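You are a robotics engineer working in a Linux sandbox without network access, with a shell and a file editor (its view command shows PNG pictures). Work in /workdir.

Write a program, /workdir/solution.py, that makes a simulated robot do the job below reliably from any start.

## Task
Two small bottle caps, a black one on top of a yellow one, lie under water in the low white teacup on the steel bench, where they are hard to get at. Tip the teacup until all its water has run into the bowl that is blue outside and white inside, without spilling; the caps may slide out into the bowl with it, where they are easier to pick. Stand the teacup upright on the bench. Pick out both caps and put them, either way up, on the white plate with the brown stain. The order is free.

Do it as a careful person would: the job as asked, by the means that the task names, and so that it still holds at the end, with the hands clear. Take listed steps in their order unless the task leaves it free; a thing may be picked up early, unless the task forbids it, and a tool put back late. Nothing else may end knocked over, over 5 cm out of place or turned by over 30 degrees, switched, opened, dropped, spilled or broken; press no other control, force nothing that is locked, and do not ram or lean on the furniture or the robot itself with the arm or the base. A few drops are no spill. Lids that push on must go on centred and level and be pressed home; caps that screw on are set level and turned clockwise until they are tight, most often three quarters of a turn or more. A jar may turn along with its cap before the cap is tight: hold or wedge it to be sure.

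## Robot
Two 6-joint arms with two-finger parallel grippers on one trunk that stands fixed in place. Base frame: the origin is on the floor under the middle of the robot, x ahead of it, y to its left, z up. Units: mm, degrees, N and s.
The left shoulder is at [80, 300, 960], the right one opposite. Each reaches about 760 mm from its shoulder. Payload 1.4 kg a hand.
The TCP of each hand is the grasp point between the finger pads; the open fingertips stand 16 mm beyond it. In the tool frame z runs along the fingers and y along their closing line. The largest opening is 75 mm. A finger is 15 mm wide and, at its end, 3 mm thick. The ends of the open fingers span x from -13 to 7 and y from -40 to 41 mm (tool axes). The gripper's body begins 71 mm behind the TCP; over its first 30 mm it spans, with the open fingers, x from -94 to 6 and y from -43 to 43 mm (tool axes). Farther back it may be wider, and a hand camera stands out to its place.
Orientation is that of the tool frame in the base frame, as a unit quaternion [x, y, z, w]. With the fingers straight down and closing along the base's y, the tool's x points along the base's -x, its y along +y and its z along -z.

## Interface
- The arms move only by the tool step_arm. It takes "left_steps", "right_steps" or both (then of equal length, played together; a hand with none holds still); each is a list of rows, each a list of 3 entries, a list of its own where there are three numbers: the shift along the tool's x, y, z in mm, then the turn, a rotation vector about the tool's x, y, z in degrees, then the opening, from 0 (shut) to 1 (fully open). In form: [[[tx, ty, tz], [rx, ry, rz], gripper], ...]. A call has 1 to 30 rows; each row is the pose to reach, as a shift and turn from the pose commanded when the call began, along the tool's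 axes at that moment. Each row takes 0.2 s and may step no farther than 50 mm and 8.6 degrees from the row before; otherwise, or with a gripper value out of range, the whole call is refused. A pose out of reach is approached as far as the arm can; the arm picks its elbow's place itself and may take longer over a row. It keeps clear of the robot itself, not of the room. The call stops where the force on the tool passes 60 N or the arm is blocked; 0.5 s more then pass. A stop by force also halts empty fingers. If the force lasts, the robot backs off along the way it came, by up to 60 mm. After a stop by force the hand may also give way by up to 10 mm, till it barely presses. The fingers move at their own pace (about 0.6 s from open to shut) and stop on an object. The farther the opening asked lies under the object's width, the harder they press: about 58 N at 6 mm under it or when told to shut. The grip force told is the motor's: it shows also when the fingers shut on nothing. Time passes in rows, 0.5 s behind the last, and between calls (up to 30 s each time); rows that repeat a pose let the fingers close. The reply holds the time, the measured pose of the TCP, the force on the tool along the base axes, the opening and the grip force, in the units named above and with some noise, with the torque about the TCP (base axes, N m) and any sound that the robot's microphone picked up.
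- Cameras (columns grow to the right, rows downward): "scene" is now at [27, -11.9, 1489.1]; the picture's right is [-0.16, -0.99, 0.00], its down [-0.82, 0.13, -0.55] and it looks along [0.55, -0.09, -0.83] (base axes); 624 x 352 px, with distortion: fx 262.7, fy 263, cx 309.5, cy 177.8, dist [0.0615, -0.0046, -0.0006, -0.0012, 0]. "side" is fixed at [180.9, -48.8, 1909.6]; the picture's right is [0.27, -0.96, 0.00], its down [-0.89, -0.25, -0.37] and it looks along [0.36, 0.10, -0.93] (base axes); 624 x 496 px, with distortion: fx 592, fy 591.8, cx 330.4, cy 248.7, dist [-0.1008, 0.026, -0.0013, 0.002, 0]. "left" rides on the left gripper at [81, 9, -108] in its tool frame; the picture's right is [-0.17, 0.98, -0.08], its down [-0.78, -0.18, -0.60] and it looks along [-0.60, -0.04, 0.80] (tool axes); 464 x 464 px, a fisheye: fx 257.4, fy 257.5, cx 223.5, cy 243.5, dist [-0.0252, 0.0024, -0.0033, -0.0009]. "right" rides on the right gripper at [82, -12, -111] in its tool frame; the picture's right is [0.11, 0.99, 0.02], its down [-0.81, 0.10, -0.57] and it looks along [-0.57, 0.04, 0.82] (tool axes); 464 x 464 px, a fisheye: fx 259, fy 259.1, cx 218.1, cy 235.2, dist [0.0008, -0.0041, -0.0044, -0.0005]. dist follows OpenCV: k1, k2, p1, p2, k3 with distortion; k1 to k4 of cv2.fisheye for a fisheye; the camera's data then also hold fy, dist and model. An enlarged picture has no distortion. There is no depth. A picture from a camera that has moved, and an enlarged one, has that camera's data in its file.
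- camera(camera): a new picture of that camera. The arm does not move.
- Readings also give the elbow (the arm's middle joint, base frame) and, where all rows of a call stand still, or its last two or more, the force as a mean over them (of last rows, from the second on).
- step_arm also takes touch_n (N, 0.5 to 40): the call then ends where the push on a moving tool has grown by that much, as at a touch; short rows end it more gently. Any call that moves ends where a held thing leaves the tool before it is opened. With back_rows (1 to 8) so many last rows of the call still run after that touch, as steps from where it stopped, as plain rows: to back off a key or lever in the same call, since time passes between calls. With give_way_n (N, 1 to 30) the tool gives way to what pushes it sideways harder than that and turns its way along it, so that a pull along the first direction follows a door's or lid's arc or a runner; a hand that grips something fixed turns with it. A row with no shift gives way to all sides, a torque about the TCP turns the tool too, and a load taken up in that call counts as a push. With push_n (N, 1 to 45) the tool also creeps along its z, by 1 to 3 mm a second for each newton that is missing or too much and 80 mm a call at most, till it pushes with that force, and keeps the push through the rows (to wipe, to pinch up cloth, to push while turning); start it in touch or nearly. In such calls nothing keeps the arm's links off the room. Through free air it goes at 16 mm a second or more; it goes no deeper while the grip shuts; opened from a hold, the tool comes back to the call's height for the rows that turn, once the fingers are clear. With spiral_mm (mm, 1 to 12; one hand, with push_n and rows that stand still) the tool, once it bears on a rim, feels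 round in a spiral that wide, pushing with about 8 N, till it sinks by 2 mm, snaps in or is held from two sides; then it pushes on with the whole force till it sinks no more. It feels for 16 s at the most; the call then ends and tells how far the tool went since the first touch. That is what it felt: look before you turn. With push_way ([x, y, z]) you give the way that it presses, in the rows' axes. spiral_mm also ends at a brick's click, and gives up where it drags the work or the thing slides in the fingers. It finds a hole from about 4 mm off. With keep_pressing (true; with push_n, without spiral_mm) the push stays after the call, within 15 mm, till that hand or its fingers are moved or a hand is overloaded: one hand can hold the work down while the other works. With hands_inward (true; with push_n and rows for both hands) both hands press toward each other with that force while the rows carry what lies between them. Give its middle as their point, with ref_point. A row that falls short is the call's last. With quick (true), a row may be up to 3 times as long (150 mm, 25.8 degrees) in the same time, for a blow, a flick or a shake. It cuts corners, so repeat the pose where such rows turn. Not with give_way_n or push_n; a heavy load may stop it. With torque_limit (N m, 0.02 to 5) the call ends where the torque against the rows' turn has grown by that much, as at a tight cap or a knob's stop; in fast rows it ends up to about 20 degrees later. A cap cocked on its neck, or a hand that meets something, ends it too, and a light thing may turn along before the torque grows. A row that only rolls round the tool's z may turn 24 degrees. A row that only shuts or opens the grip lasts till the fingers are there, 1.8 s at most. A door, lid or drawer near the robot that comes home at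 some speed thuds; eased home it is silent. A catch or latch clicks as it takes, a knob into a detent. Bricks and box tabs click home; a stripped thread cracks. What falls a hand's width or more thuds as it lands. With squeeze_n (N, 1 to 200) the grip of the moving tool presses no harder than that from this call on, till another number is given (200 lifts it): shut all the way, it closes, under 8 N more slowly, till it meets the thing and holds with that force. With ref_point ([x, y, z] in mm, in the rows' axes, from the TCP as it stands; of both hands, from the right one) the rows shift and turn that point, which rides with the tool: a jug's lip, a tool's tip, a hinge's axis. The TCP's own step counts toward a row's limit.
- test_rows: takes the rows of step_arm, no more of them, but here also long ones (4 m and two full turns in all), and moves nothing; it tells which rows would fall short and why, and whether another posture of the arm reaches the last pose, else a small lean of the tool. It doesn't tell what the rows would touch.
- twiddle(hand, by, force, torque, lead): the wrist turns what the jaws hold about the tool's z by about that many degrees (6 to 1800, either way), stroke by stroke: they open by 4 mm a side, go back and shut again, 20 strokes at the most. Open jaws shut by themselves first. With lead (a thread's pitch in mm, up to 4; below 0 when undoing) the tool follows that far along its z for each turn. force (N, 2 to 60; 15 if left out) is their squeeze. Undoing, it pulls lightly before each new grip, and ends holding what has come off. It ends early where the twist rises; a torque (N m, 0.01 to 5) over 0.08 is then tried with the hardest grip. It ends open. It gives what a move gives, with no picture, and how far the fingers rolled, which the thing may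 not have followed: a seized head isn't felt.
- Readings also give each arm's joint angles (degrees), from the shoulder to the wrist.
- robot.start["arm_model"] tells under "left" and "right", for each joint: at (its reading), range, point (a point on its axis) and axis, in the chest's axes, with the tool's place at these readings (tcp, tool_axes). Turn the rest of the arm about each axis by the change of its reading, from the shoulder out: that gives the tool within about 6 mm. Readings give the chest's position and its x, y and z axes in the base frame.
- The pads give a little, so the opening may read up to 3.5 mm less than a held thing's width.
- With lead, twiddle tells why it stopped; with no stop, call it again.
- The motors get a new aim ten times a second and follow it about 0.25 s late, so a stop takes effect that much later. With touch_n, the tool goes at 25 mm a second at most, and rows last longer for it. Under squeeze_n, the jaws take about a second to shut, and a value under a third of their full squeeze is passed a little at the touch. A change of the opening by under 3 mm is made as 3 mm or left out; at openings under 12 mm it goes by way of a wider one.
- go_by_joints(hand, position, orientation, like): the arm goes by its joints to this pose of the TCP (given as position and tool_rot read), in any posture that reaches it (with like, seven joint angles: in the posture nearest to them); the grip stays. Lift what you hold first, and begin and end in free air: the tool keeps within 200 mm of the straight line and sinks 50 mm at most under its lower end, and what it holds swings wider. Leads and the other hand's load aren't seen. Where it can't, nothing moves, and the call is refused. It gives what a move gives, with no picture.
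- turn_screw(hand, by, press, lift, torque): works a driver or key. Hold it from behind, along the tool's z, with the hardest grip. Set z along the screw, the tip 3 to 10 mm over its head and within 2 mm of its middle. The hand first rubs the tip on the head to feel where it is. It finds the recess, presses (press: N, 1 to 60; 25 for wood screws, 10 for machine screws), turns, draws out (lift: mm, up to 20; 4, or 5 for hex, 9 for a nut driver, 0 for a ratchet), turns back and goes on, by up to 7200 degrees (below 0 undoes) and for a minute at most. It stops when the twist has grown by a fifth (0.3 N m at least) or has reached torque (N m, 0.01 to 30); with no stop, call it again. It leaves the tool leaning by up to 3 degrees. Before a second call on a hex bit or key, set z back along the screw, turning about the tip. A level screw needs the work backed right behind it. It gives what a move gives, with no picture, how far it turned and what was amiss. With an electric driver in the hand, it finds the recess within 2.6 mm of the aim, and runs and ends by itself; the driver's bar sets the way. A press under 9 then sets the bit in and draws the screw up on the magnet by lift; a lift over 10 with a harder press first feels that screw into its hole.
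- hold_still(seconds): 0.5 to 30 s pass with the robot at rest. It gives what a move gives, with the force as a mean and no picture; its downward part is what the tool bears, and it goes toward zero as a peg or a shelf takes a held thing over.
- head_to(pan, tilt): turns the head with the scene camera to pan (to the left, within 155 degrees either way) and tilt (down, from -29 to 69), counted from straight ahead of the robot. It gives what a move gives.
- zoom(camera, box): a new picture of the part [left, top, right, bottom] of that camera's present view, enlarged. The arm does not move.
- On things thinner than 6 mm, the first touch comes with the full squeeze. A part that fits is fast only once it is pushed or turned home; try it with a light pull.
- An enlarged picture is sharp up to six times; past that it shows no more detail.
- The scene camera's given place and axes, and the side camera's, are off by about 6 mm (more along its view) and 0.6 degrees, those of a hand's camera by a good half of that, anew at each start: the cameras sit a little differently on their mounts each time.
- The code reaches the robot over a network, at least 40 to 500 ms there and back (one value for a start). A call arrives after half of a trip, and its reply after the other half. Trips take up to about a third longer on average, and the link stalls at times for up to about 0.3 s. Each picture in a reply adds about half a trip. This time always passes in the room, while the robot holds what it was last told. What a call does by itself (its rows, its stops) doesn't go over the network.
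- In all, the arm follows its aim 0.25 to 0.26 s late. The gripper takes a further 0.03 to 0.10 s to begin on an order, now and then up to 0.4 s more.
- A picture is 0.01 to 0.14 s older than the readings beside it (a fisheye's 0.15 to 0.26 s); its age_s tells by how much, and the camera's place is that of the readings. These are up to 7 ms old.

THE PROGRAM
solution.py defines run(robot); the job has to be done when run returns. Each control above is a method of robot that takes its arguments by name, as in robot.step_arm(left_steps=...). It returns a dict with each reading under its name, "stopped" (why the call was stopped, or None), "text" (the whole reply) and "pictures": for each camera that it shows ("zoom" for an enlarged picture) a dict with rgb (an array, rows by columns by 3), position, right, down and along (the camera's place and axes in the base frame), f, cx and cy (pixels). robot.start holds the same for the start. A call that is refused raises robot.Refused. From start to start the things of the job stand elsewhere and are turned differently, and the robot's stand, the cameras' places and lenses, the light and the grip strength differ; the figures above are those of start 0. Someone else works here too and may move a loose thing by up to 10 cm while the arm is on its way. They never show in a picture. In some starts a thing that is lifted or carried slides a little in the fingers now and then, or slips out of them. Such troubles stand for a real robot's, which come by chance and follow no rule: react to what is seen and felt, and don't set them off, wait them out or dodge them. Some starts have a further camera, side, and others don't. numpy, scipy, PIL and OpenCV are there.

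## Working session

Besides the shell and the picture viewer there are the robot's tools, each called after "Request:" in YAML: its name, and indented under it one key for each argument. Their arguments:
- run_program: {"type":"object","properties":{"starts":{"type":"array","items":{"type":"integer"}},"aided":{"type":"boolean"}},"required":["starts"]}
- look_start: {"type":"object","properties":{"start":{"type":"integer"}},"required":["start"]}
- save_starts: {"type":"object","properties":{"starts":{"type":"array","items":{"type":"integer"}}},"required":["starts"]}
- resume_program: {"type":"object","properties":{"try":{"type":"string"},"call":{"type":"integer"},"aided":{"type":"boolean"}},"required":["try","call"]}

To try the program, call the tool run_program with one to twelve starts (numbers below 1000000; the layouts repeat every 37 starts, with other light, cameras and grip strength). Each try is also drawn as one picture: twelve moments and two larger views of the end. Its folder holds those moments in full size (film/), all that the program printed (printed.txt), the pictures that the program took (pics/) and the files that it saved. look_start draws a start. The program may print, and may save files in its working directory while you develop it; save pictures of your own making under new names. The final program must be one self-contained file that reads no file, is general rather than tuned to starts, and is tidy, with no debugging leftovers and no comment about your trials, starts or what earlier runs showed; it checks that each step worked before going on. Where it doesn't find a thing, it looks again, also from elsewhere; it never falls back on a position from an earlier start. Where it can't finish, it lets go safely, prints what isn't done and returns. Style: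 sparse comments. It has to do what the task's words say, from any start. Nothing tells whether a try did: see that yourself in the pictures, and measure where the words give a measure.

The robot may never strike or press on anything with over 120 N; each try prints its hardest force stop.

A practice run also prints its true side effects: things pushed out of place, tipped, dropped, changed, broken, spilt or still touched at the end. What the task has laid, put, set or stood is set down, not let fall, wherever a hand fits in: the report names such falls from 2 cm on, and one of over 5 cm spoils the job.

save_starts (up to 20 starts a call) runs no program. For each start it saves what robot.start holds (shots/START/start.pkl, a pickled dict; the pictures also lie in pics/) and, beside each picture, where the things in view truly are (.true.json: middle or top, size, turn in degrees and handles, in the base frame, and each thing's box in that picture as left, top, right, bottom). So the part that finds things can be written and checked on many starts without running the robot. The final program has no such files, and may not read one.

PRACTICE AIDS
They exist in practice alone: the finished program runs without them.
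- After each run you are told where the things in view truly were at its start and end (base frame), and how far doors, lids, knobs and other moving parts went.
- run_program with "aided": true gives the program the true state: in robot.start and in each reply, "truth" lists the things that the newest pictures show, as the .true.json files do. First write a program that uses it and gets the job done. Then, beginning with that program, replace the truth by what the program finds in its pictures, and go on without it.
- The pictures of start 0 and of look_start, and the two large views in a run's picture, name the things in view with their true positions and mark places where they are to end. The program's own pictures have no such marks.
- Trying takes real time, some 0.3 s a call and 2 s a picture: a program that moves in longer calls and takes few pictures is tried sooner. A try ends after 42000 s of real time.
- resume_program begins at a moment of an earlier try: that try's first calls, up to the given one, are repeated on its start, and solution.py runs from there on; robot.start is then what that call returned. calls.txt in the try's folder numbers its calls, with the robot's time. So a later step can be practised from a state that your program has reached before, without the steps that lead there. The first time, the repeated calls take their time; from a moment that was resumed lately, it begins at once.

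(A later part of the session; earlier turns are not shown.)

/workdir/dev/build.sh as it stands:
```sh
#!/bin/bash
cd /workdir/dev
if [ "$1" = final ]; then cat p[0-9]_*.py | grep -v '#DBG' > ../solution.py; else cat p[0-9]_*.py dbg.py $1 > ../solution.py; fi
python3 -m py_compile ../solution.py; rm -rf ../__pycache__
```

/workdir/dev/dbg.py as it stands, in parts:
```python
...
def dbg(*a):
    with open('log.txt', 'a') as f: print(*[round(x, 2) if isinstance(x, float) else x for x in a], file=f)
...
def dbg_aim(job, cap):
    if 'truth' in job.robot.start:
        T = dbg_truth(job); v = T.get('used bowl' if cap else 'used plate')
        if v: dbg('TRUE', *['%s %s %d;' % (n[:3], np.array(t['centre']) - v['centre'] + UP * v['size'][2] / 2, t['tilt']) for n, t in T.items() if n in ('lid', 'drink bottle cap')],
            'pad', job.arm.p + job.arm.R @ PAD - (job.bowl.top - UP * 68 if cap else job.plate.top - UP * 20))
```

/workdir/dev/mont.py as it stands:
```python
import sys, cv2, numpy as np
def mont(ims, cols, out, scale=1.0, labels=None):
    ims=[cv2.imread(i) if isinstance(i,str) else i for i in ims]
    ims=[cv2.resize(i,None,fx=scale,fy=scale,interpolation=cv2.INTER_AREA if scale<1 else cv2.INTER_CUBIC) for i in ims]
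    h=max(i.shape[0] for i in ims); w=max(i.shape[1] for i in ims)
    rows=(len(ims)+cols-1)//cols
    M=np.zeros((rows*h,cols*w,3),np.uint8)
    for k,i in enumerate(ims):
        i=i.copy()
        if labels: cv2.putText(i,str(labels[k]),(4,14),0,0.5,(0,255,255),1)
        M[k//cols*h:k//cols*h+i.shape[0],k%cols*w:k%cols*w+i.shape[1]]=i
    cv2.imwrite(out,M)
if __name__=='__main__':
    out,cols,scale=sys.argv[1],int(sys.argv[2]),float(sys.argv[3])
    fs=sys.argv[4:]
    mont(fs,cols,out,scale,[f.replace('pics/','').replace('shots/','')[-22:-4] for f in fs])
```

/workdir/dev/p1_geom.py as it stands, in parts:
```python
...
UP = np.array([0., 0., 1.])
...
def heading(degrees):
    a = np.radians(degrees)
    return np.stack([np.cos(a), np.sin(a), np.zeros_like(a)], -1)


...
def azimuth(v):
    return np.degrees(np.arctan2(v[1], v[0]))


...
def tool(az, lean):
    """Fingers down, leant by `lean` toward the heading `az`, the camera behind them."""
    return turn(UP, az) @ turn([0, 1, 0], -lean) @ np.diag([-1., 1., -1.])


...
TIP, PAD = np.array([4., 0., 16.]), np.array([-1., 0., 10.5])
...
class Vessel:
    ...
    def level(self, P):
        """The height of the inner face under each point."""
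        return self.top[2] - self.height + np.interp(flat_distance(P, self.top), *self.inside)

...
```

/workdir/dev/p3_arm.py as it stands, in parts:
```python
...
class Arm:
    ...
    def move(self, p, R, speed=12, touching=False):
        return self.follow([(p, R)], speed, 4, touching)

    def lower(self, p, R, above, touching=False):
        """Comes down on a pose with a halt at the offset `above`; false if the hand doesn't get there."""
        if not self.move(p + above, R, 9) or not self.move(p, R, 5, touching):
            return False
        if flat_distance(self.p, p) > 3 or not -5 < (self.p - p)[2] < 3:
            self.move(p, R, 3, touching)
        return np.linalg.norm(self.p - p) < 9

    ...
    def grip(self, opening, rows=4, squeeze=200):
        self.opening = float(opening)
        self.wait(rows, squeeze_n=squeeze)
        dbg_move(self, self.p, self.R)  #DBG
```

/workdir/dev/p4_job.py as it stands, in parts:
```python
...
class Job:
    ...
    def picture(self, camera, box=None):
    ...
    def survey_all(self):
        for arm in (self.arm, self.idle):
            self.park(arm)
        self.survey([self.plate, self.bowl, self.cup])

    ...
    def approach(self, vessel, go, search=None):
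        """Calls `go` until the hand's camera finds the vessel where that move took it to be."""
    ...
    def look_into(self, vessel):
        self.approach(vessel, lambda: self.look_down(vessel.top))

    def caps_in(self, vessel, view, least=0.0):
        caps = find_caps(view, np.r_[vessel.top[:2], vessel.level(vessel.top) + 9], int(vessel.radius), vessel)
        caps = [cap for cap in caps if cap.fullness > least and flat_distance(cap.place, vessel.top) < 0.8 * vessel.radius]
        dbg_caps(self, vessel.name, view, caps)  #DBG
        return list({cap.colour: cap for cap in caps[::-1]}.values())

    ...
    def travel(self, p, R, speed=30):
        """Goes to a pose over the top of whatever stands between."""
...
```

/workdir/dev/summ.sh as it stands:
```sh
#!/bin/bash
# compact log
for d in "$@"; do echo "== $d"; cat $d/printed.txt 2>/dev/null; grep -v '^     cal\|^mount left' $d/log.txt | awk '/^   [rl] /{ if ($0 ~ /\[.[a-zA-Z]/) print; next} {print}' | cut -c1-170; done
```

```bash
cd /workdir/runs; cat > ../dev/gaps.sh <<'E'
for d in "$@"; do echo -n "${d##*start}: "; grep -o ' g [0-9.]* [0-9.]*' $d/log.txt | awk '$3>5{ if (($2-p)^2>0.06) printf "%s ", $2; p=$2; h=1; next} h{printf "| "; h=0; p=-9} END{print ""}'; grep -o "stopped.*\|sound.*" $d/log.txt | cut -c1-100; done
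E
bash ../dev/gaps.sh 016* 019*; ../dev/summ.sh 019_start127 | sed -n 5,14p;  ../dev/summ.sh 019_start122 | grep "caps\|pick\|TRUE\|lay"; python3 ../dev/mont.py /tmp/m.png 4 0.7 019_start122/d*caps_*.jpg
```

```text
112: 6.8 | 
113: 6.2 5.5 5.1 | 30.8 | 30.0 | 
114: 6.6 0.0 | 
stopped in row 5 (right hand): the held thing left the tool; the commanded pose is now the measured 
116: 5.9 5.6 | 
117: 6.4 | 0.0 | 30.4 | 29.2 | 
118: 6.8 6.5 | 31.0 | 29.9 | 
119: 6.2 | 31.0 | 29.8 | 
120: 7.2 6.7 | 30.7 | 30.0 | 
114: 7.0 5.3 4.8 4.2 | 30.3 | 29.8 | 
121: 6.0 5.5 4.4 | 29.7 | 30.7 | 
122: 6.5 5.8 5.4 4.8 | 29.6 | 11.9 | 
123: 6.8 | 29.6 | 30.8 | 
124: 7.3 6.9 6.3 5.9 | 31.4 31.0 | 29.4 29.0 | 
125: 6.6 | 30.4 | 29.9 | 
126: 7.2 6.8 6.1 | 29.5 | 30.6 30.2 | 
127: 6.8 6.0 5.3 4.9 | 30.8 | 29.9 | 
128: 7.5 7.2 | 30.3 | 30.0 | 
129: 6.6 | 30.4 | 29.9 | 
3 spot teacup 0.96 [554.8 -90.2 907. ] d  tilt [0. 0.]
4 sight bowl 0.97 [ 580.6 -340.1  924.5] d [ 6.5  1.  11.3] tilt [-2.7 -0.7]
5 sight teacup 0.95 [544.4 -85.5 908.9] d [-10.3   4.6   1.7] tilt [-0.6 -3. ]
plan [28.  1. 52.] -18.01 [ -96. -102.] 120.0
6 sight bowl 0.99 [ 576.5 -347.8  911.7] d [ 2.8 -6.6 -1.6] tilt [-2.1 -0. ]
7 spot plate 1.0 [515.9 150.4 865. ] d [ 0.2  0.1 -0.2] tilt [0. 0.]
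8 spot bowl 0.97 [ 579.3 -344.4  907.4] d [ 4.1  1.5 -4.7] tilt [0. 0.]
9 spot teacup 0.97 [566.7 -79.7 907.6] d [14.8  9.  -0.2] tilt [0. 0.]
water 0.0
10 sight bowl 1.0 [ 574.1 -342.   912.7] d [ 0.1 -0.9 -0.5] tilt [0.7 0.7]
11 caps bowl black [-12.  -17.7] full 0.89 cov 0.00; yellow [0.  2.6] full 0.54 cov 0.00;
13 caps plate
pick black 12.9 [60.  25.   0.  50.   5.   0.  10.4]
15 caps hover black [-11.6 -15.6] full 0.79 cov 0.00;
TRUE dri [-12. -17.  17.] 5; lid [-1.  2. 24.] 90; pad [-12.2 -16.9  26.1]
lay [  1.1  15.  -27.   28.    0.    3.    0. ]
lay [  1.3  30.  -27.   25.    0.    0.1   0. ]
TRUE dri [-10. -38.  14.] 5; pad [-10.8 -38.5  17.4]
18 caps bowl yellow [1.  2.6] full 0.52 cov 0.00;
20 caps plate black [-13.  -37.5] full 0.98 cov 0.00;
pick yellow 0.1 [ 0.  27.5  0.  50.   0.   0.  99. ]
22 caps hover
TRUE dri [ 80. 384.  13.] 0; pad [ 0.5  2.9 16.1]
lay [ 0.1 15.  27.  28.   0.   0.6  0. ]
lay [ 0.1 15.  27.  28.   0.   0.6  0. ]
TRUE dri [-11. -38.  13.] 0; lid [-29.  17.  22.] 91; pad [-26.4  17.   18.7]
25 caps bowl
27 caps plate black [-13.2 -38. ] full 0.97 cov 0.00; yellow [-22.5  17.5] full 0.68 cov 0.00;
```

View /tmp/m.png

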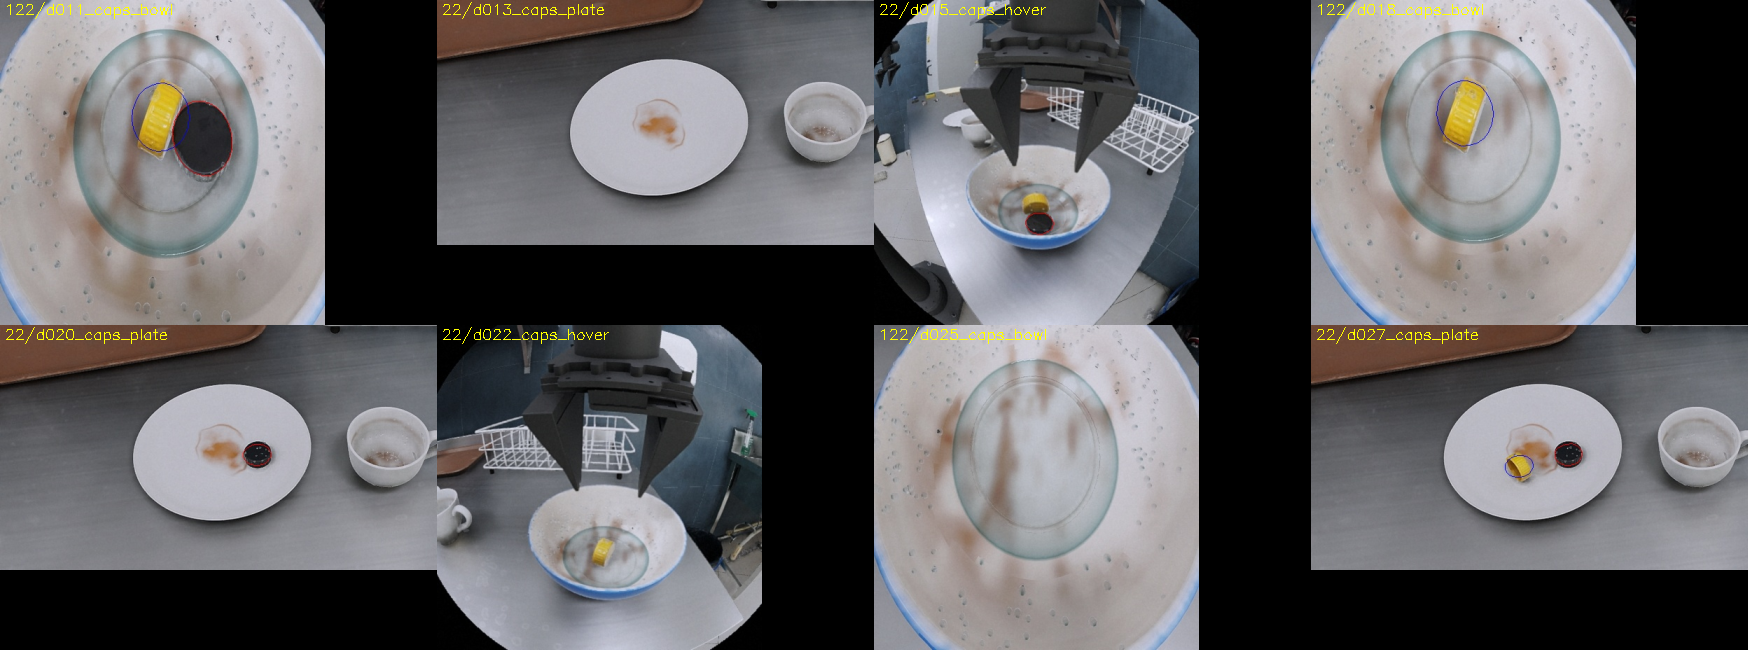

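```bash
cd /workdir/runs; sed -n '/^water/,$p' 019_start127/log.txt | grep -v "cal \|TRUE" | cut -c1-130 | head -40; python3 - <<'E'
from PIL import Image
import glob
fs=sorted(glob.glob('019_start127/film/*.png'))[4:12]
print(fs, Image.open(fs[0]).size)
E
python3 ../dev/mont.py /tmp/m.png 3 0.9 $(ls 019_start127/film/*.png | tail -9)
```

```text
water 0.0
   r 101.2 [ 602 -334 1029] e [2.3 0.  3.8] r0.8 F [-7 -1 -4] q [35 62 91  4] g 25.8 0.1 
10 sight bowl 1.0 [ 574.1 -342.   912.7] d [ 0.1 -0.9 -0.5] tilt [0.7 0.7]
11 caps bowl yellow [-11.2  -5.9] full 0.94 cov 0.00; black [12.1 14.9] full 0.86 cov 0.00;
12 spot plate 1.0 [515.9 150.4 865. ] d [ 0.1  0.1 -0.2] tilt [0. 0.]
13 caps plate
pick yellow 2.59 [30.  27.5  0.  50.   0.   0.1 14.5]
   r 108.5 [ 558 -350  952] e [-0.5 -0.  -2.2] r0.6 F [6 0 1] q [ 62  54  76 -26] g 50.0 0.1 
14 sight bowl 0.99 [ 571.4 -343.1  913.4] d [-2.7 -1.4  0.4] tilt [ 0.  -0.7]
15 caps hover yellow [-9.7 -4.4] full 0.87 cov 0.00;
moved [1.5 1.5 0. ] shift [-2.  -0.7  0.3]
   r 111.8 [ 555 -350  896] e [-0.1 -0.5 -1.1] r0.1 F [ 3 -1  2] q [ 75  41  75 -26] g 50.0 0.1 
   r 114.3 [ 555 -350  872] e [ 0.9 -0.3  3. ] r0.2 F [-1  1  1] q [ 78  37  76 -26] g 50.0 0.0 
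   r 118.3 [ 555 -350  872] e [0. 0. 0.] r0.0 F [-2 -1  1] q [ 79  36  75 -26] g 30.8 10.1 
   r 121.3 [ 555 -350  922] e [-2.4  0.1 -5.3] r1.0 F [ 0  0 -2] q [ 70  47  75 -26] g 30.8 9.5 
lay [  4.   15.  -27.   37.    0.    9.4   0. ]
   r 127.4 [519 116 940] e [-1.8 -1.3 -6.4] r1.1 F [ 3  2 -1] q [39 42 89  1] g 30.8 9.7 
16 sight plate 0.93 [510.7 155.9 870.1] d [-5.   5.6  4.9] tilt [ 0.8 -0.5]
lay [  4.1  30.  -27.   34.    0.    6.4   0. ]
   r 130.7 [507 110 886] e [-1.2 -2.3 -0.8] r0.5 F [ 0 -1  1] q [43 42 89  1] g 30.8 9.4 
   r 132.9 [507 110 872] e [1.1 1.6 0.7] r0.3 F [5 4 4] q [45 39 89  1] g 30.8 10.2 
   r 135.5 [508 111 872] e [0. 0. 0.] r0.0 F [-6 -5  0] q [45 39 89  1] g 42.8 0.0 
   r 137.9 [508 111 912] e [-1.4 -1.5 -3.3] r0.4 F [-5 -5 -1] q [34 49 89  1] g 42.8 0.0 
   r 142.8 [ 601 -336 1029] e [-2.6 -1.1  8.6] r0.8 F [-1  0 -2] q [38 62 91  3] g 42.8 0.1 
17 sight bowl 1.0 [ 574.3 -343.9  912.6] d [ 2.2 -1.5 -0.6] tilt [0.7 0.8]
18 caps bowl black [11.9 15.4] full 0.90 cov 0.00;
19 spot plate 1.0 [515.9 150.4 864.9] d [ 1.8 -4.2 -4.2] tilt [0. 0.]
20 caps plate yellow [ -1.8 -40.6] full 0.97 cov 0.00;
pick black 5.73 [50.  27.5  0.  50.   0.   1.1 99. ]
   r 150.5 [ 582 -332  953] e [ 0.6  0.5 -0.8] r0.2 F [-7  3 -2] q [ 37  72  68 -47] g 49.8 0.0 
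21 sight bowl 0.98 [ 575.9 -342.1  912.7] d [ 1.7  1.2 -0.1] tilt [ 1.8 -0.2]
22 caps hover black [10.1 12.8] full 0.83 cov 0.00;
moved [-1.8 -2.6  0. ] shift [ 1.6  1.4 -0. ]
   r 154.0 [ 584 -331  897] e [ 1.5 -0.   3.1] r0.6 F [ 6 -3  1] q [ 53  57  68 -47] g 49.8 0.1 
   r 156.7 [ 584 -331  873] e [-0.  -0.1 -2.7] r0.3 F [1 0 2] q [ 58  53  68 -47] g 49.8 0.1 
   r 160.9 [ 584 -331  870] e [0. 0. 0.] r0.0 F [0 0 2] q [ 58  53  68 -47] g 29.9 15.2 
   r 163.8 [ 584 -331  923] e [ 0.1  0.2 -2.5] r0.5 F [-8  2 -2] q [ 45  65  68 -47] g 29.9 15.5 
lay [ 4.1 15.  27.  37.   0.   9.7  0. ]
   r 170.1 [481 154 940] e [-1.4 -0.8 -5.4] r0.8 F [6 6 2] q [41 41 92  6] g 29.8 14.2 
23 sight plate 0.96 [513.7 157.  869.3] d [-2.1  6.6  4.1] tilt [ 0.6 -0.4]
['019_start127/film/04_70s.png', '019_start127/film/05_92s.png', '019_start127/film/06_101s.png', '019_start127/film/07_118s.png', '019_start127/film/08_135s.png', '019_start127/film/09_154s.png', '019_start127/film/10_173s.png', '019_start127/film/11_195s.png'] (640, 400)
```

View /tmp/m.png

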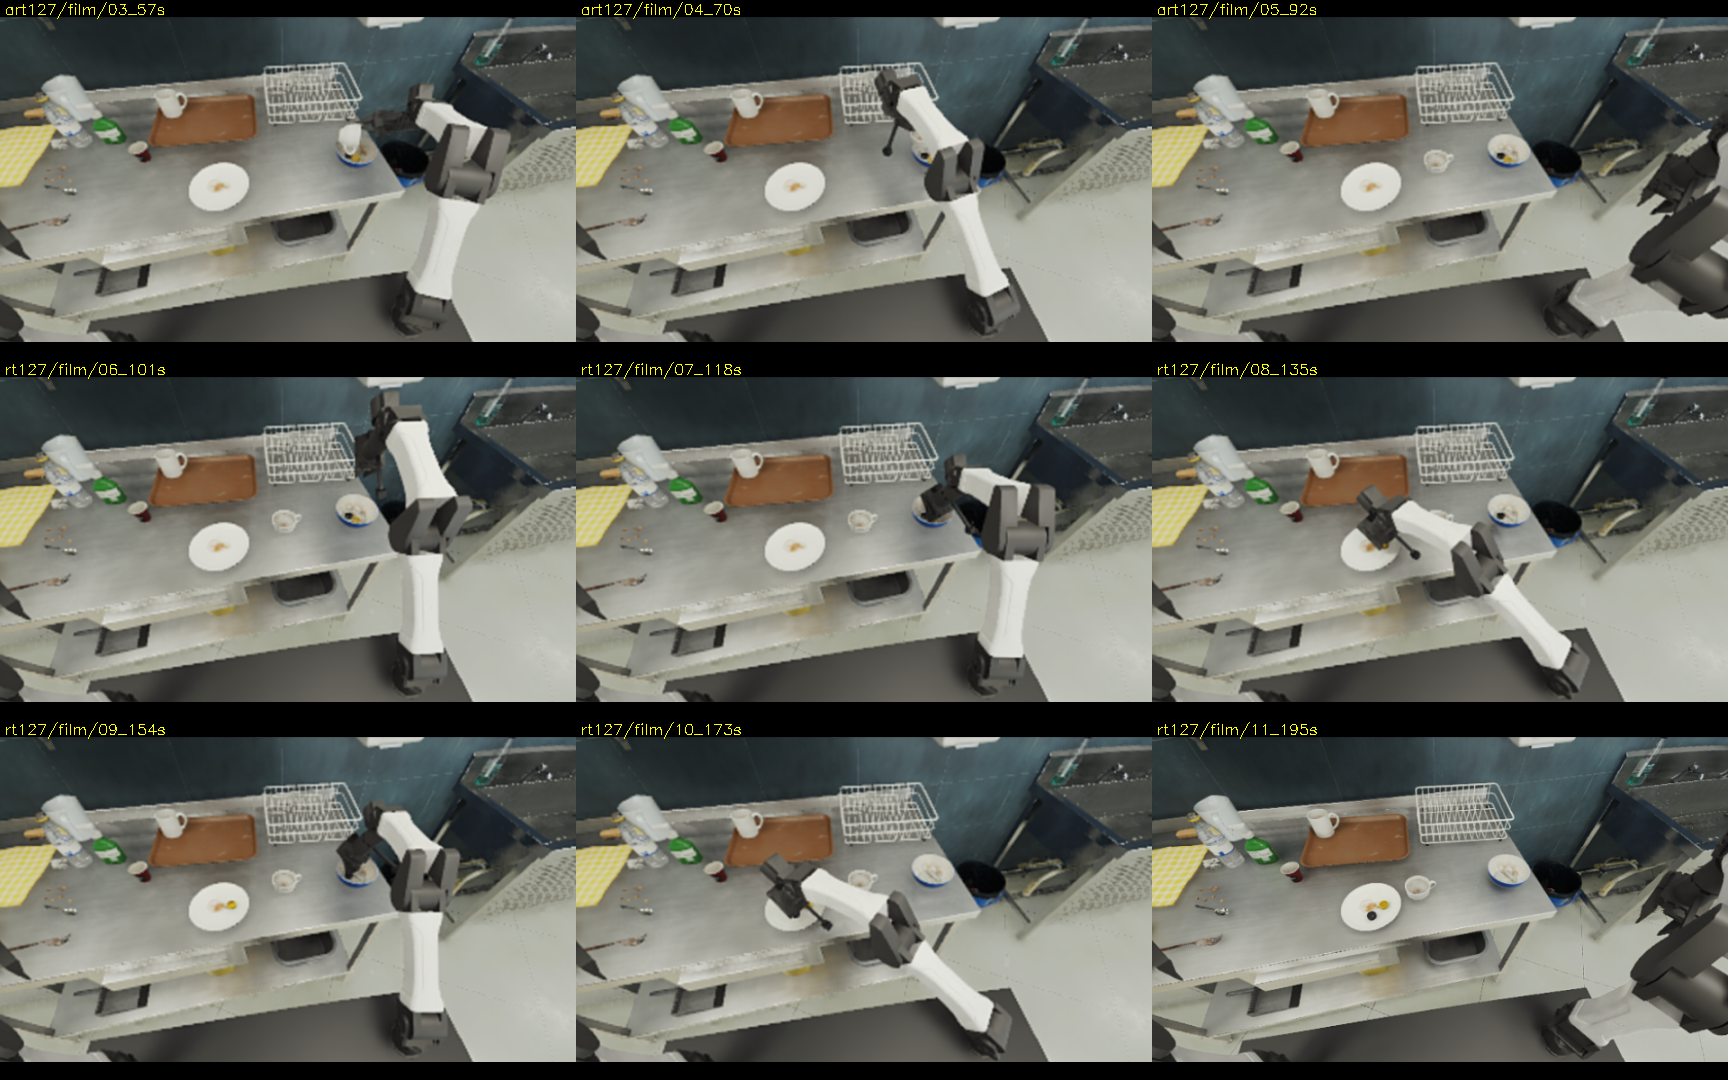

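```bash
cd /workdir/dev; tail -2 ../runs/019_start122/calls.txt; python3 - <<'E'
import pickle
s=pickle.load(open('/workdir/shots/0/start.pkl','rb'))
open('resume_head.py','w').write('''
class _R:
    def __init__(s, r):
        s.r = r; s.start = dict(r.start); dbg('has model', 'arm_model' in s.start); s.start.setdefault('arm_model', %r)
        s.start['pictures'] = {c: r.camera(camera=c)['pictures'][c] for c in ('left', 'right')}
    def __getattr__(s, k): return getattr(s.r, k)
''' % s['arm_model'])
E
cat resume_head.py > exp.py; cat >> exp.py <<'E'
SIGN = 1
def run(robot):
    j = Job(_R(robot)); arm = j.arm
    arm.grip(75); j.picture('right')
    j.survey_all(); j.look_into(j.bowl)
    cap = [c for c in j.caps_in(j.plate, j.plate.view) if c.colour == 'yellow'][0]
    off = np.array([-28., 18, 0]); az = arm.azimuth(j.plate.top); R = tool(az, 30); d = heading(az + 90) * SIGN
    arm.opening = 0
    tip = lambda s, h: np.r_[(j.plate.top + off + d * s)[:2], j.plate.level(j.plate.top) + h] - R @ TIP
    j.approach(j.plate, lambda: j.travel(tip(-24, 70), R))
    arm.lower(tip(-24, 19), R, UP * 20)
    dbg_aim(j, None)
    arm.move(tip(22, 29), R, 15)
    arm.move(tip(22, 70), R)
    dbg_aim(j, None)
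E
./build.sh exp.py; cd ../runs; for d in 01[569]*; do grep -h "caps bowl .\|^TRUE" $d/log.txt | head -1 | cut -d' ' -f4- ; done
```

```text
91 166.7 s zoom
92 170.4 s step_arm
black [14.5  8.4] full 0.98 cov 0.00; yellow [-19.6 -10.3] full 0.96 cov 0.00;
black [23.7 -9.5] full 1.02 cov 0.00; yellow [-15.9   5.3] full 0.91 cov 0.00;
yellow [ -2.4 -13.8] full 1.11 cov 0.00; black [-11.  -29.5] full 0.20 cov 0.11;
black [-9.2 30.4] full 1.16 cov 0.00; yellow [-10.9  -4.5] full 0.85 cov 0.00;
black [ 19.9 -24.7] full 1.06 cov 0.00; yellow [-4.9  0.6] full 0.95 cov 0.00;
yellow [-2.4 -8.6] full 0.94 cov 0.01; black [19.4 14. ] full 0.90 cov 0.00;
black [ -2.7 -22.1] full 0.97 cov 0.00; yellow [-8.5 10.2] full 0.94 cov 0.00;
black [ 27.2 -14.3] full 1.11 cov 0.00; yellow [ -6. -10.] full 0.80 cov 0.00;
black [11.  13.5] full 0.96 cov 0.00; yellow [ -3. -11.] full 0.86 cov 0.00;
black [-12.  -17.7] full 0.89 cov 0.00; yellow [0.  2.6] full 0.54 cov 0.00;
yellow [ -6.8 -10.5] full 1.00 cov 0.01; black [22.5  6.5] full 0.96 cov 0.00;
black [  0. -20.] full 0.94 cov 0.00; yellow [11.8  9.6] full 0.93 cov 0.00;
black [-21.4 -20.3] full 1.09 cov 0.00; yellow [12.8 -8.2] full 0.91 cov 0.00;
yellow [-17.5   7.2] full 0.94 cov 0.02; black [ 11.2 -11.7] full 0.93 cov 0.00;
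yellow [-11.2  -5.9] full 0.94 cov 0.00; black [12.1 14.9] full 0.86 cov 0.00;
yellow [ -6.8 -10.6] full 0.93 cov 0.00; black [-1.6 20.5] full 0.88 cov 0.00;
yellow [-7.8 14.9] full 0.97 cov 0.02; black [ -7.5 -17.5] full 0.96 cov 0.01;
```

Request:
resume_program:
  try: "019_start122"
  call: 92
  aided: true

```text
start 122: the program ran to its end; ended at 194 s after 20 calls; force stops 0; side effects: none; picture: runs/020_start122/film.png
truly, at the start (base frame, mm): used teacup middle [503.0, -181.0, 885.0], turned -90.0 degrees; used bowl middle [468.0, -413.0, 888.0], turned 164.0 degrees; steel bench top top [713.0, 251.0, 854.0], turned -90.0 degrees; drink bottle cap middle [503.0, -169.0, 880.0], turned -90.0 degrees; used plate middle [558.0, 9.0, 864.0], turned -41.0 degrees; steel bench drawer middle [544.0, 251.0, 713.0], slid to 0.0 (shut 0.0, open 605.0); used paper cup middle [650.0, 342.0, 884.0], turned -99.0 degrees; used fork middle [452.0, 611.0, 865.0], turned -90.0 degrees; used teaspoon middle [538.0, 588.0, 862.0], turned -110.0 degrees; bread crumb middle [640.0, 611.0, 858.0], turned -24.0 degrees; bread crumb middle [630.0, 633.0, 857.0], turned -55.0 degrees; bread crumb middle [683.0, 615.0, 858.0], turned 68.0 degrees; pump bottle of dish soap middle [802.0, 471.0, 923.0], turned -90.0 degrees
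truly, at the end (base frame, mm): used teacup middle [510.0, -180.0, 885.0], turned -89.0 degrees; used bowl middle [468.0, -413.0, 888.0], turned 164.0 degrees; steel bench top top [713.0, 251.0, 854.0], turned -90.0 degrees; drink bottle cap middle [548.0, -29.0, 867.0], turned 131.0 degrees; used plate middle [559.0, 9.0, 864.0], turned -41.0 degrees; lid middle [518.0, 49.0, 867.0], turned -51.0 degrees; used fork middle [452.0, 611.0, 865.0], turned -90.0 degrees; steel bench drawer middle [544.0, 251.0, 713.0], slid to 0.0 (shut 0.0, open 605.0); used paper cup middle [650.0, 342.0, 884.0], turned -99.0 degrees; used teaspoon middle [538.0, 588.0, 862.0], turned -110.0 degrees; dish brush middle [402.0, 811.0, 874.0], turned -90.0 degrees; return tray middle [872.0, 157.0, 865.0], turned -85.0 degrees
truly, parts that move: steel bench drawer slides from 0 (shut) to 605 (open) mm: 0 at the start, 0 to 0 on the way, 0 at the end
```

```bash
cd /workdir/runs; head -1 020*/log.txt; tail -7 020*/log.txt; cd ../dev; sed -i 's/^SIGN = 1/SIGN = -1/' exp.py; ./build.sh exp.py
```

```text
has model True
     cal [ 0.2 -0.3 -0.2  0.6 -0.9  0.3  0.2 -1.3  2.5] res [0.7 1.1 1.1] [ 0.2 -0.8]
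   r 187.2 [537   9 926] e [ 9.4  3.8 13.7] r2.4 F [7 4 1] q [32 57 91  0] g 0.0 44.4 
   r 190.0 [537   9 906] e [-2.9 -0.8 -1.2] r0.3 F [6 4 1] q [47 48 91  0] g 0.0 44.6 
TRUE dri [-11. -38.  13.] 0; lid [-28.  18.  23.] 90; pad [-16.7  -2.3  31. ]
   r 192.2 [512  48 916] e [-0.1 -0.6 -1.8] r0.3 F [-6 -6 -3] q [39 53 93  4] g 0.0 44.5 
   r 194.2 [512  48 957] e [ -2.7  -3.2 -14.4] r1.0 F [4 3 0] q [21 66 93  4] g 0.0 44.5 
TRUE dri [-11. -38.  13.] 0; lid [-41.  40.  13.] 0; pad [-41.2  34.2  68.8]
```

Request:
resume_program:
  try: "019_start122"
  call: 92
  aided: true

```text
start 122: the program ran to its end; ended at 194 s after 20 calls; force stops 0; side effects: none; picture: runs/021_start122/film.png
truly, at the start (base frame, mm): used teacup middle [503.0, -181.0, 885.0], turned -90.0 degrees; used bowl middle [468.0, -413.0, 888.0], turned 164.0 degrees; steel bench top top [713.0, 251.0, 854.0], turned -90.0 degrees; drink bottle cap middle [503.0, -169.0, 880.0], turned -90.0 degrees; used plate middle [558.0, 9.0, 864.0], turned -41.0 degrees; steel bench drawer middle [544.0, 251.0, 713.0], slid to 0.0 (shut 0.0, open 605.0); used paper cup middle [650.0, 342.0, 884.0], turned -99.0 degrees; used fork middle [452.0, 611.0, 865.0], turned -90.0 degrees; used teaspoon middle [538.0, 588.0, 862.0], turned -110.0 degrees; bread crumb middle [640.0, 611.0, 858.0], turned -24.0 degrees; bread crumb middle [630.0, 633.0, 857.0], turned -55.0 degrees; bread crumb middle [683.0, 615.0, 858.0], turned 68.0 degrees; pump bottle of dish soap middle [802.0, 471.0, 923.0], turned -90.0 degrees
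truly, at the end (base frame, mm): used teacup middle [510.0, -180.0, 885.0], turned -89.0 degrees; used bowl middle [468.0, -413.0, 888.0], turned 164.0 degrees; steel bench top top [713.0, 251.0, 854.0], turned -90.0 degrees; drink bottle cap middle [548.0, -29.0, 867.0], turned 131.0 degrees; used plate middle [559.0, 9.0, 864.0], turned -41.0 degrees; lid middle [542.0, 7.0, 867.0], turned 113.0 degrees; used fork middle [452.0, 611.0, 865.0], turned -90.0 degrees; steel bench drawer middle [544.0, 251.0, 713.0], slid to 0.0 (shut 0.0, open 605.0); used teaspoon middle [538.0, 588.0, 862.0], turned -110.0 degrees; used paper cup middle [650.0, 342.0, 884.0], turned -99.0 degrees; dish brush middle [402.0, 811.0, 874.0], turned -90.0 degrees; return tray middle [872.0, 157.0, 865.0], turned -85.0 degrees
truly, parts that move: steel bench drawer slides from 0 (shut) to 605 (open) mm: 0 at the start, 0 to 0 on the way, 0 at the end
```

```bash
cd /workdir/runs; tail -5 021*/log.txt
```

```text
   r 189.8 [511  50 906] e [-0.4  0.7  1.2] r0.7 F [5 3 1] q [43 50 94  4] g 0.0 44.6 
TRUE dri [-11. -38.  13.] 0; lid [-28.  18.  23.] 90; pad [-39.8  39.9  33.6]
   r 191.9 [536  11 916] e [-0.3  1.   0.3] r0.3 F [4 3 1] q [42 52 91  0] g 0.0 44.5 
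   r 194.0 [536  11 957] e [-1.3 -2.  -1.6] r0.1 F [-5 -4 -2] q [22 66 91  0] g 0.0 44.5 
TRUE dri [-11. -38.  13.] 0; lid [-17.  -2.  13.] 180; pad [-16.2  -1.8  81.6]
```

```bash
cd /workdir/runs; for s in 114 121 122 124 127; do echo -n "$s: "; awk '/^plan/{printf "PLAN "} /sight bowl/{printf "B "} /^water/{exit} / g [0-9]/{match($0,/ g [0-9.]+ [0-9.]+/); split(substr($0,RSTART,RLENGTH),a," "); if(a[3]>5) printf "%s(%d) ",a[2],a[3]}' 019_start$s/log.txt; echo; done; python3 ../dev/mont.py /tmp/m.png 4 0.7 019_start1{14,21,22,27}/d006*.jpg
```

```text
114: B 7.0(53) 5.3(54) PLAN 4.8(53) B 4.2(54) 4.2(54) 4.2(54) 4.1(53) 4.1(54) 4.1(54) 4.1(54) 4.1(53) 4.1(54) 
121: B 6.0(59) 6.0(59) PLAN 5.5(59) B 5.5(59) 5.5(59) 5.5(58) 5.4(59) 5.4(58) 5.4(58) 4.4(59) 4.4(58) 4.4(59) 
122: B 6.5(57) 5.8(58) PLAN 5.8(57) B 5.8(58) 5.8(57) 5.4(58) 5.4(58) 5.4(58) 4.8(58) 4.8(58) 4.8(58) 4.8(57) 
124: B 7.3(53) 6.9(53) PLAN 6.9(53) B 6.9(53) 6.9(53) 6.9(53) 6.9(53) 6.3(53) 6.3(52) 5.9(53) 5.9(52) 5.9(52) 
127: B 6.8(55) 6.8(56) PLAN 6.0(55) B 5.8(56) 5.8(55) 5.8(55) 5.3(56) 5.3(56) 5.3(56) 4.9(56) 4.9(56) 4.9(55) 
```

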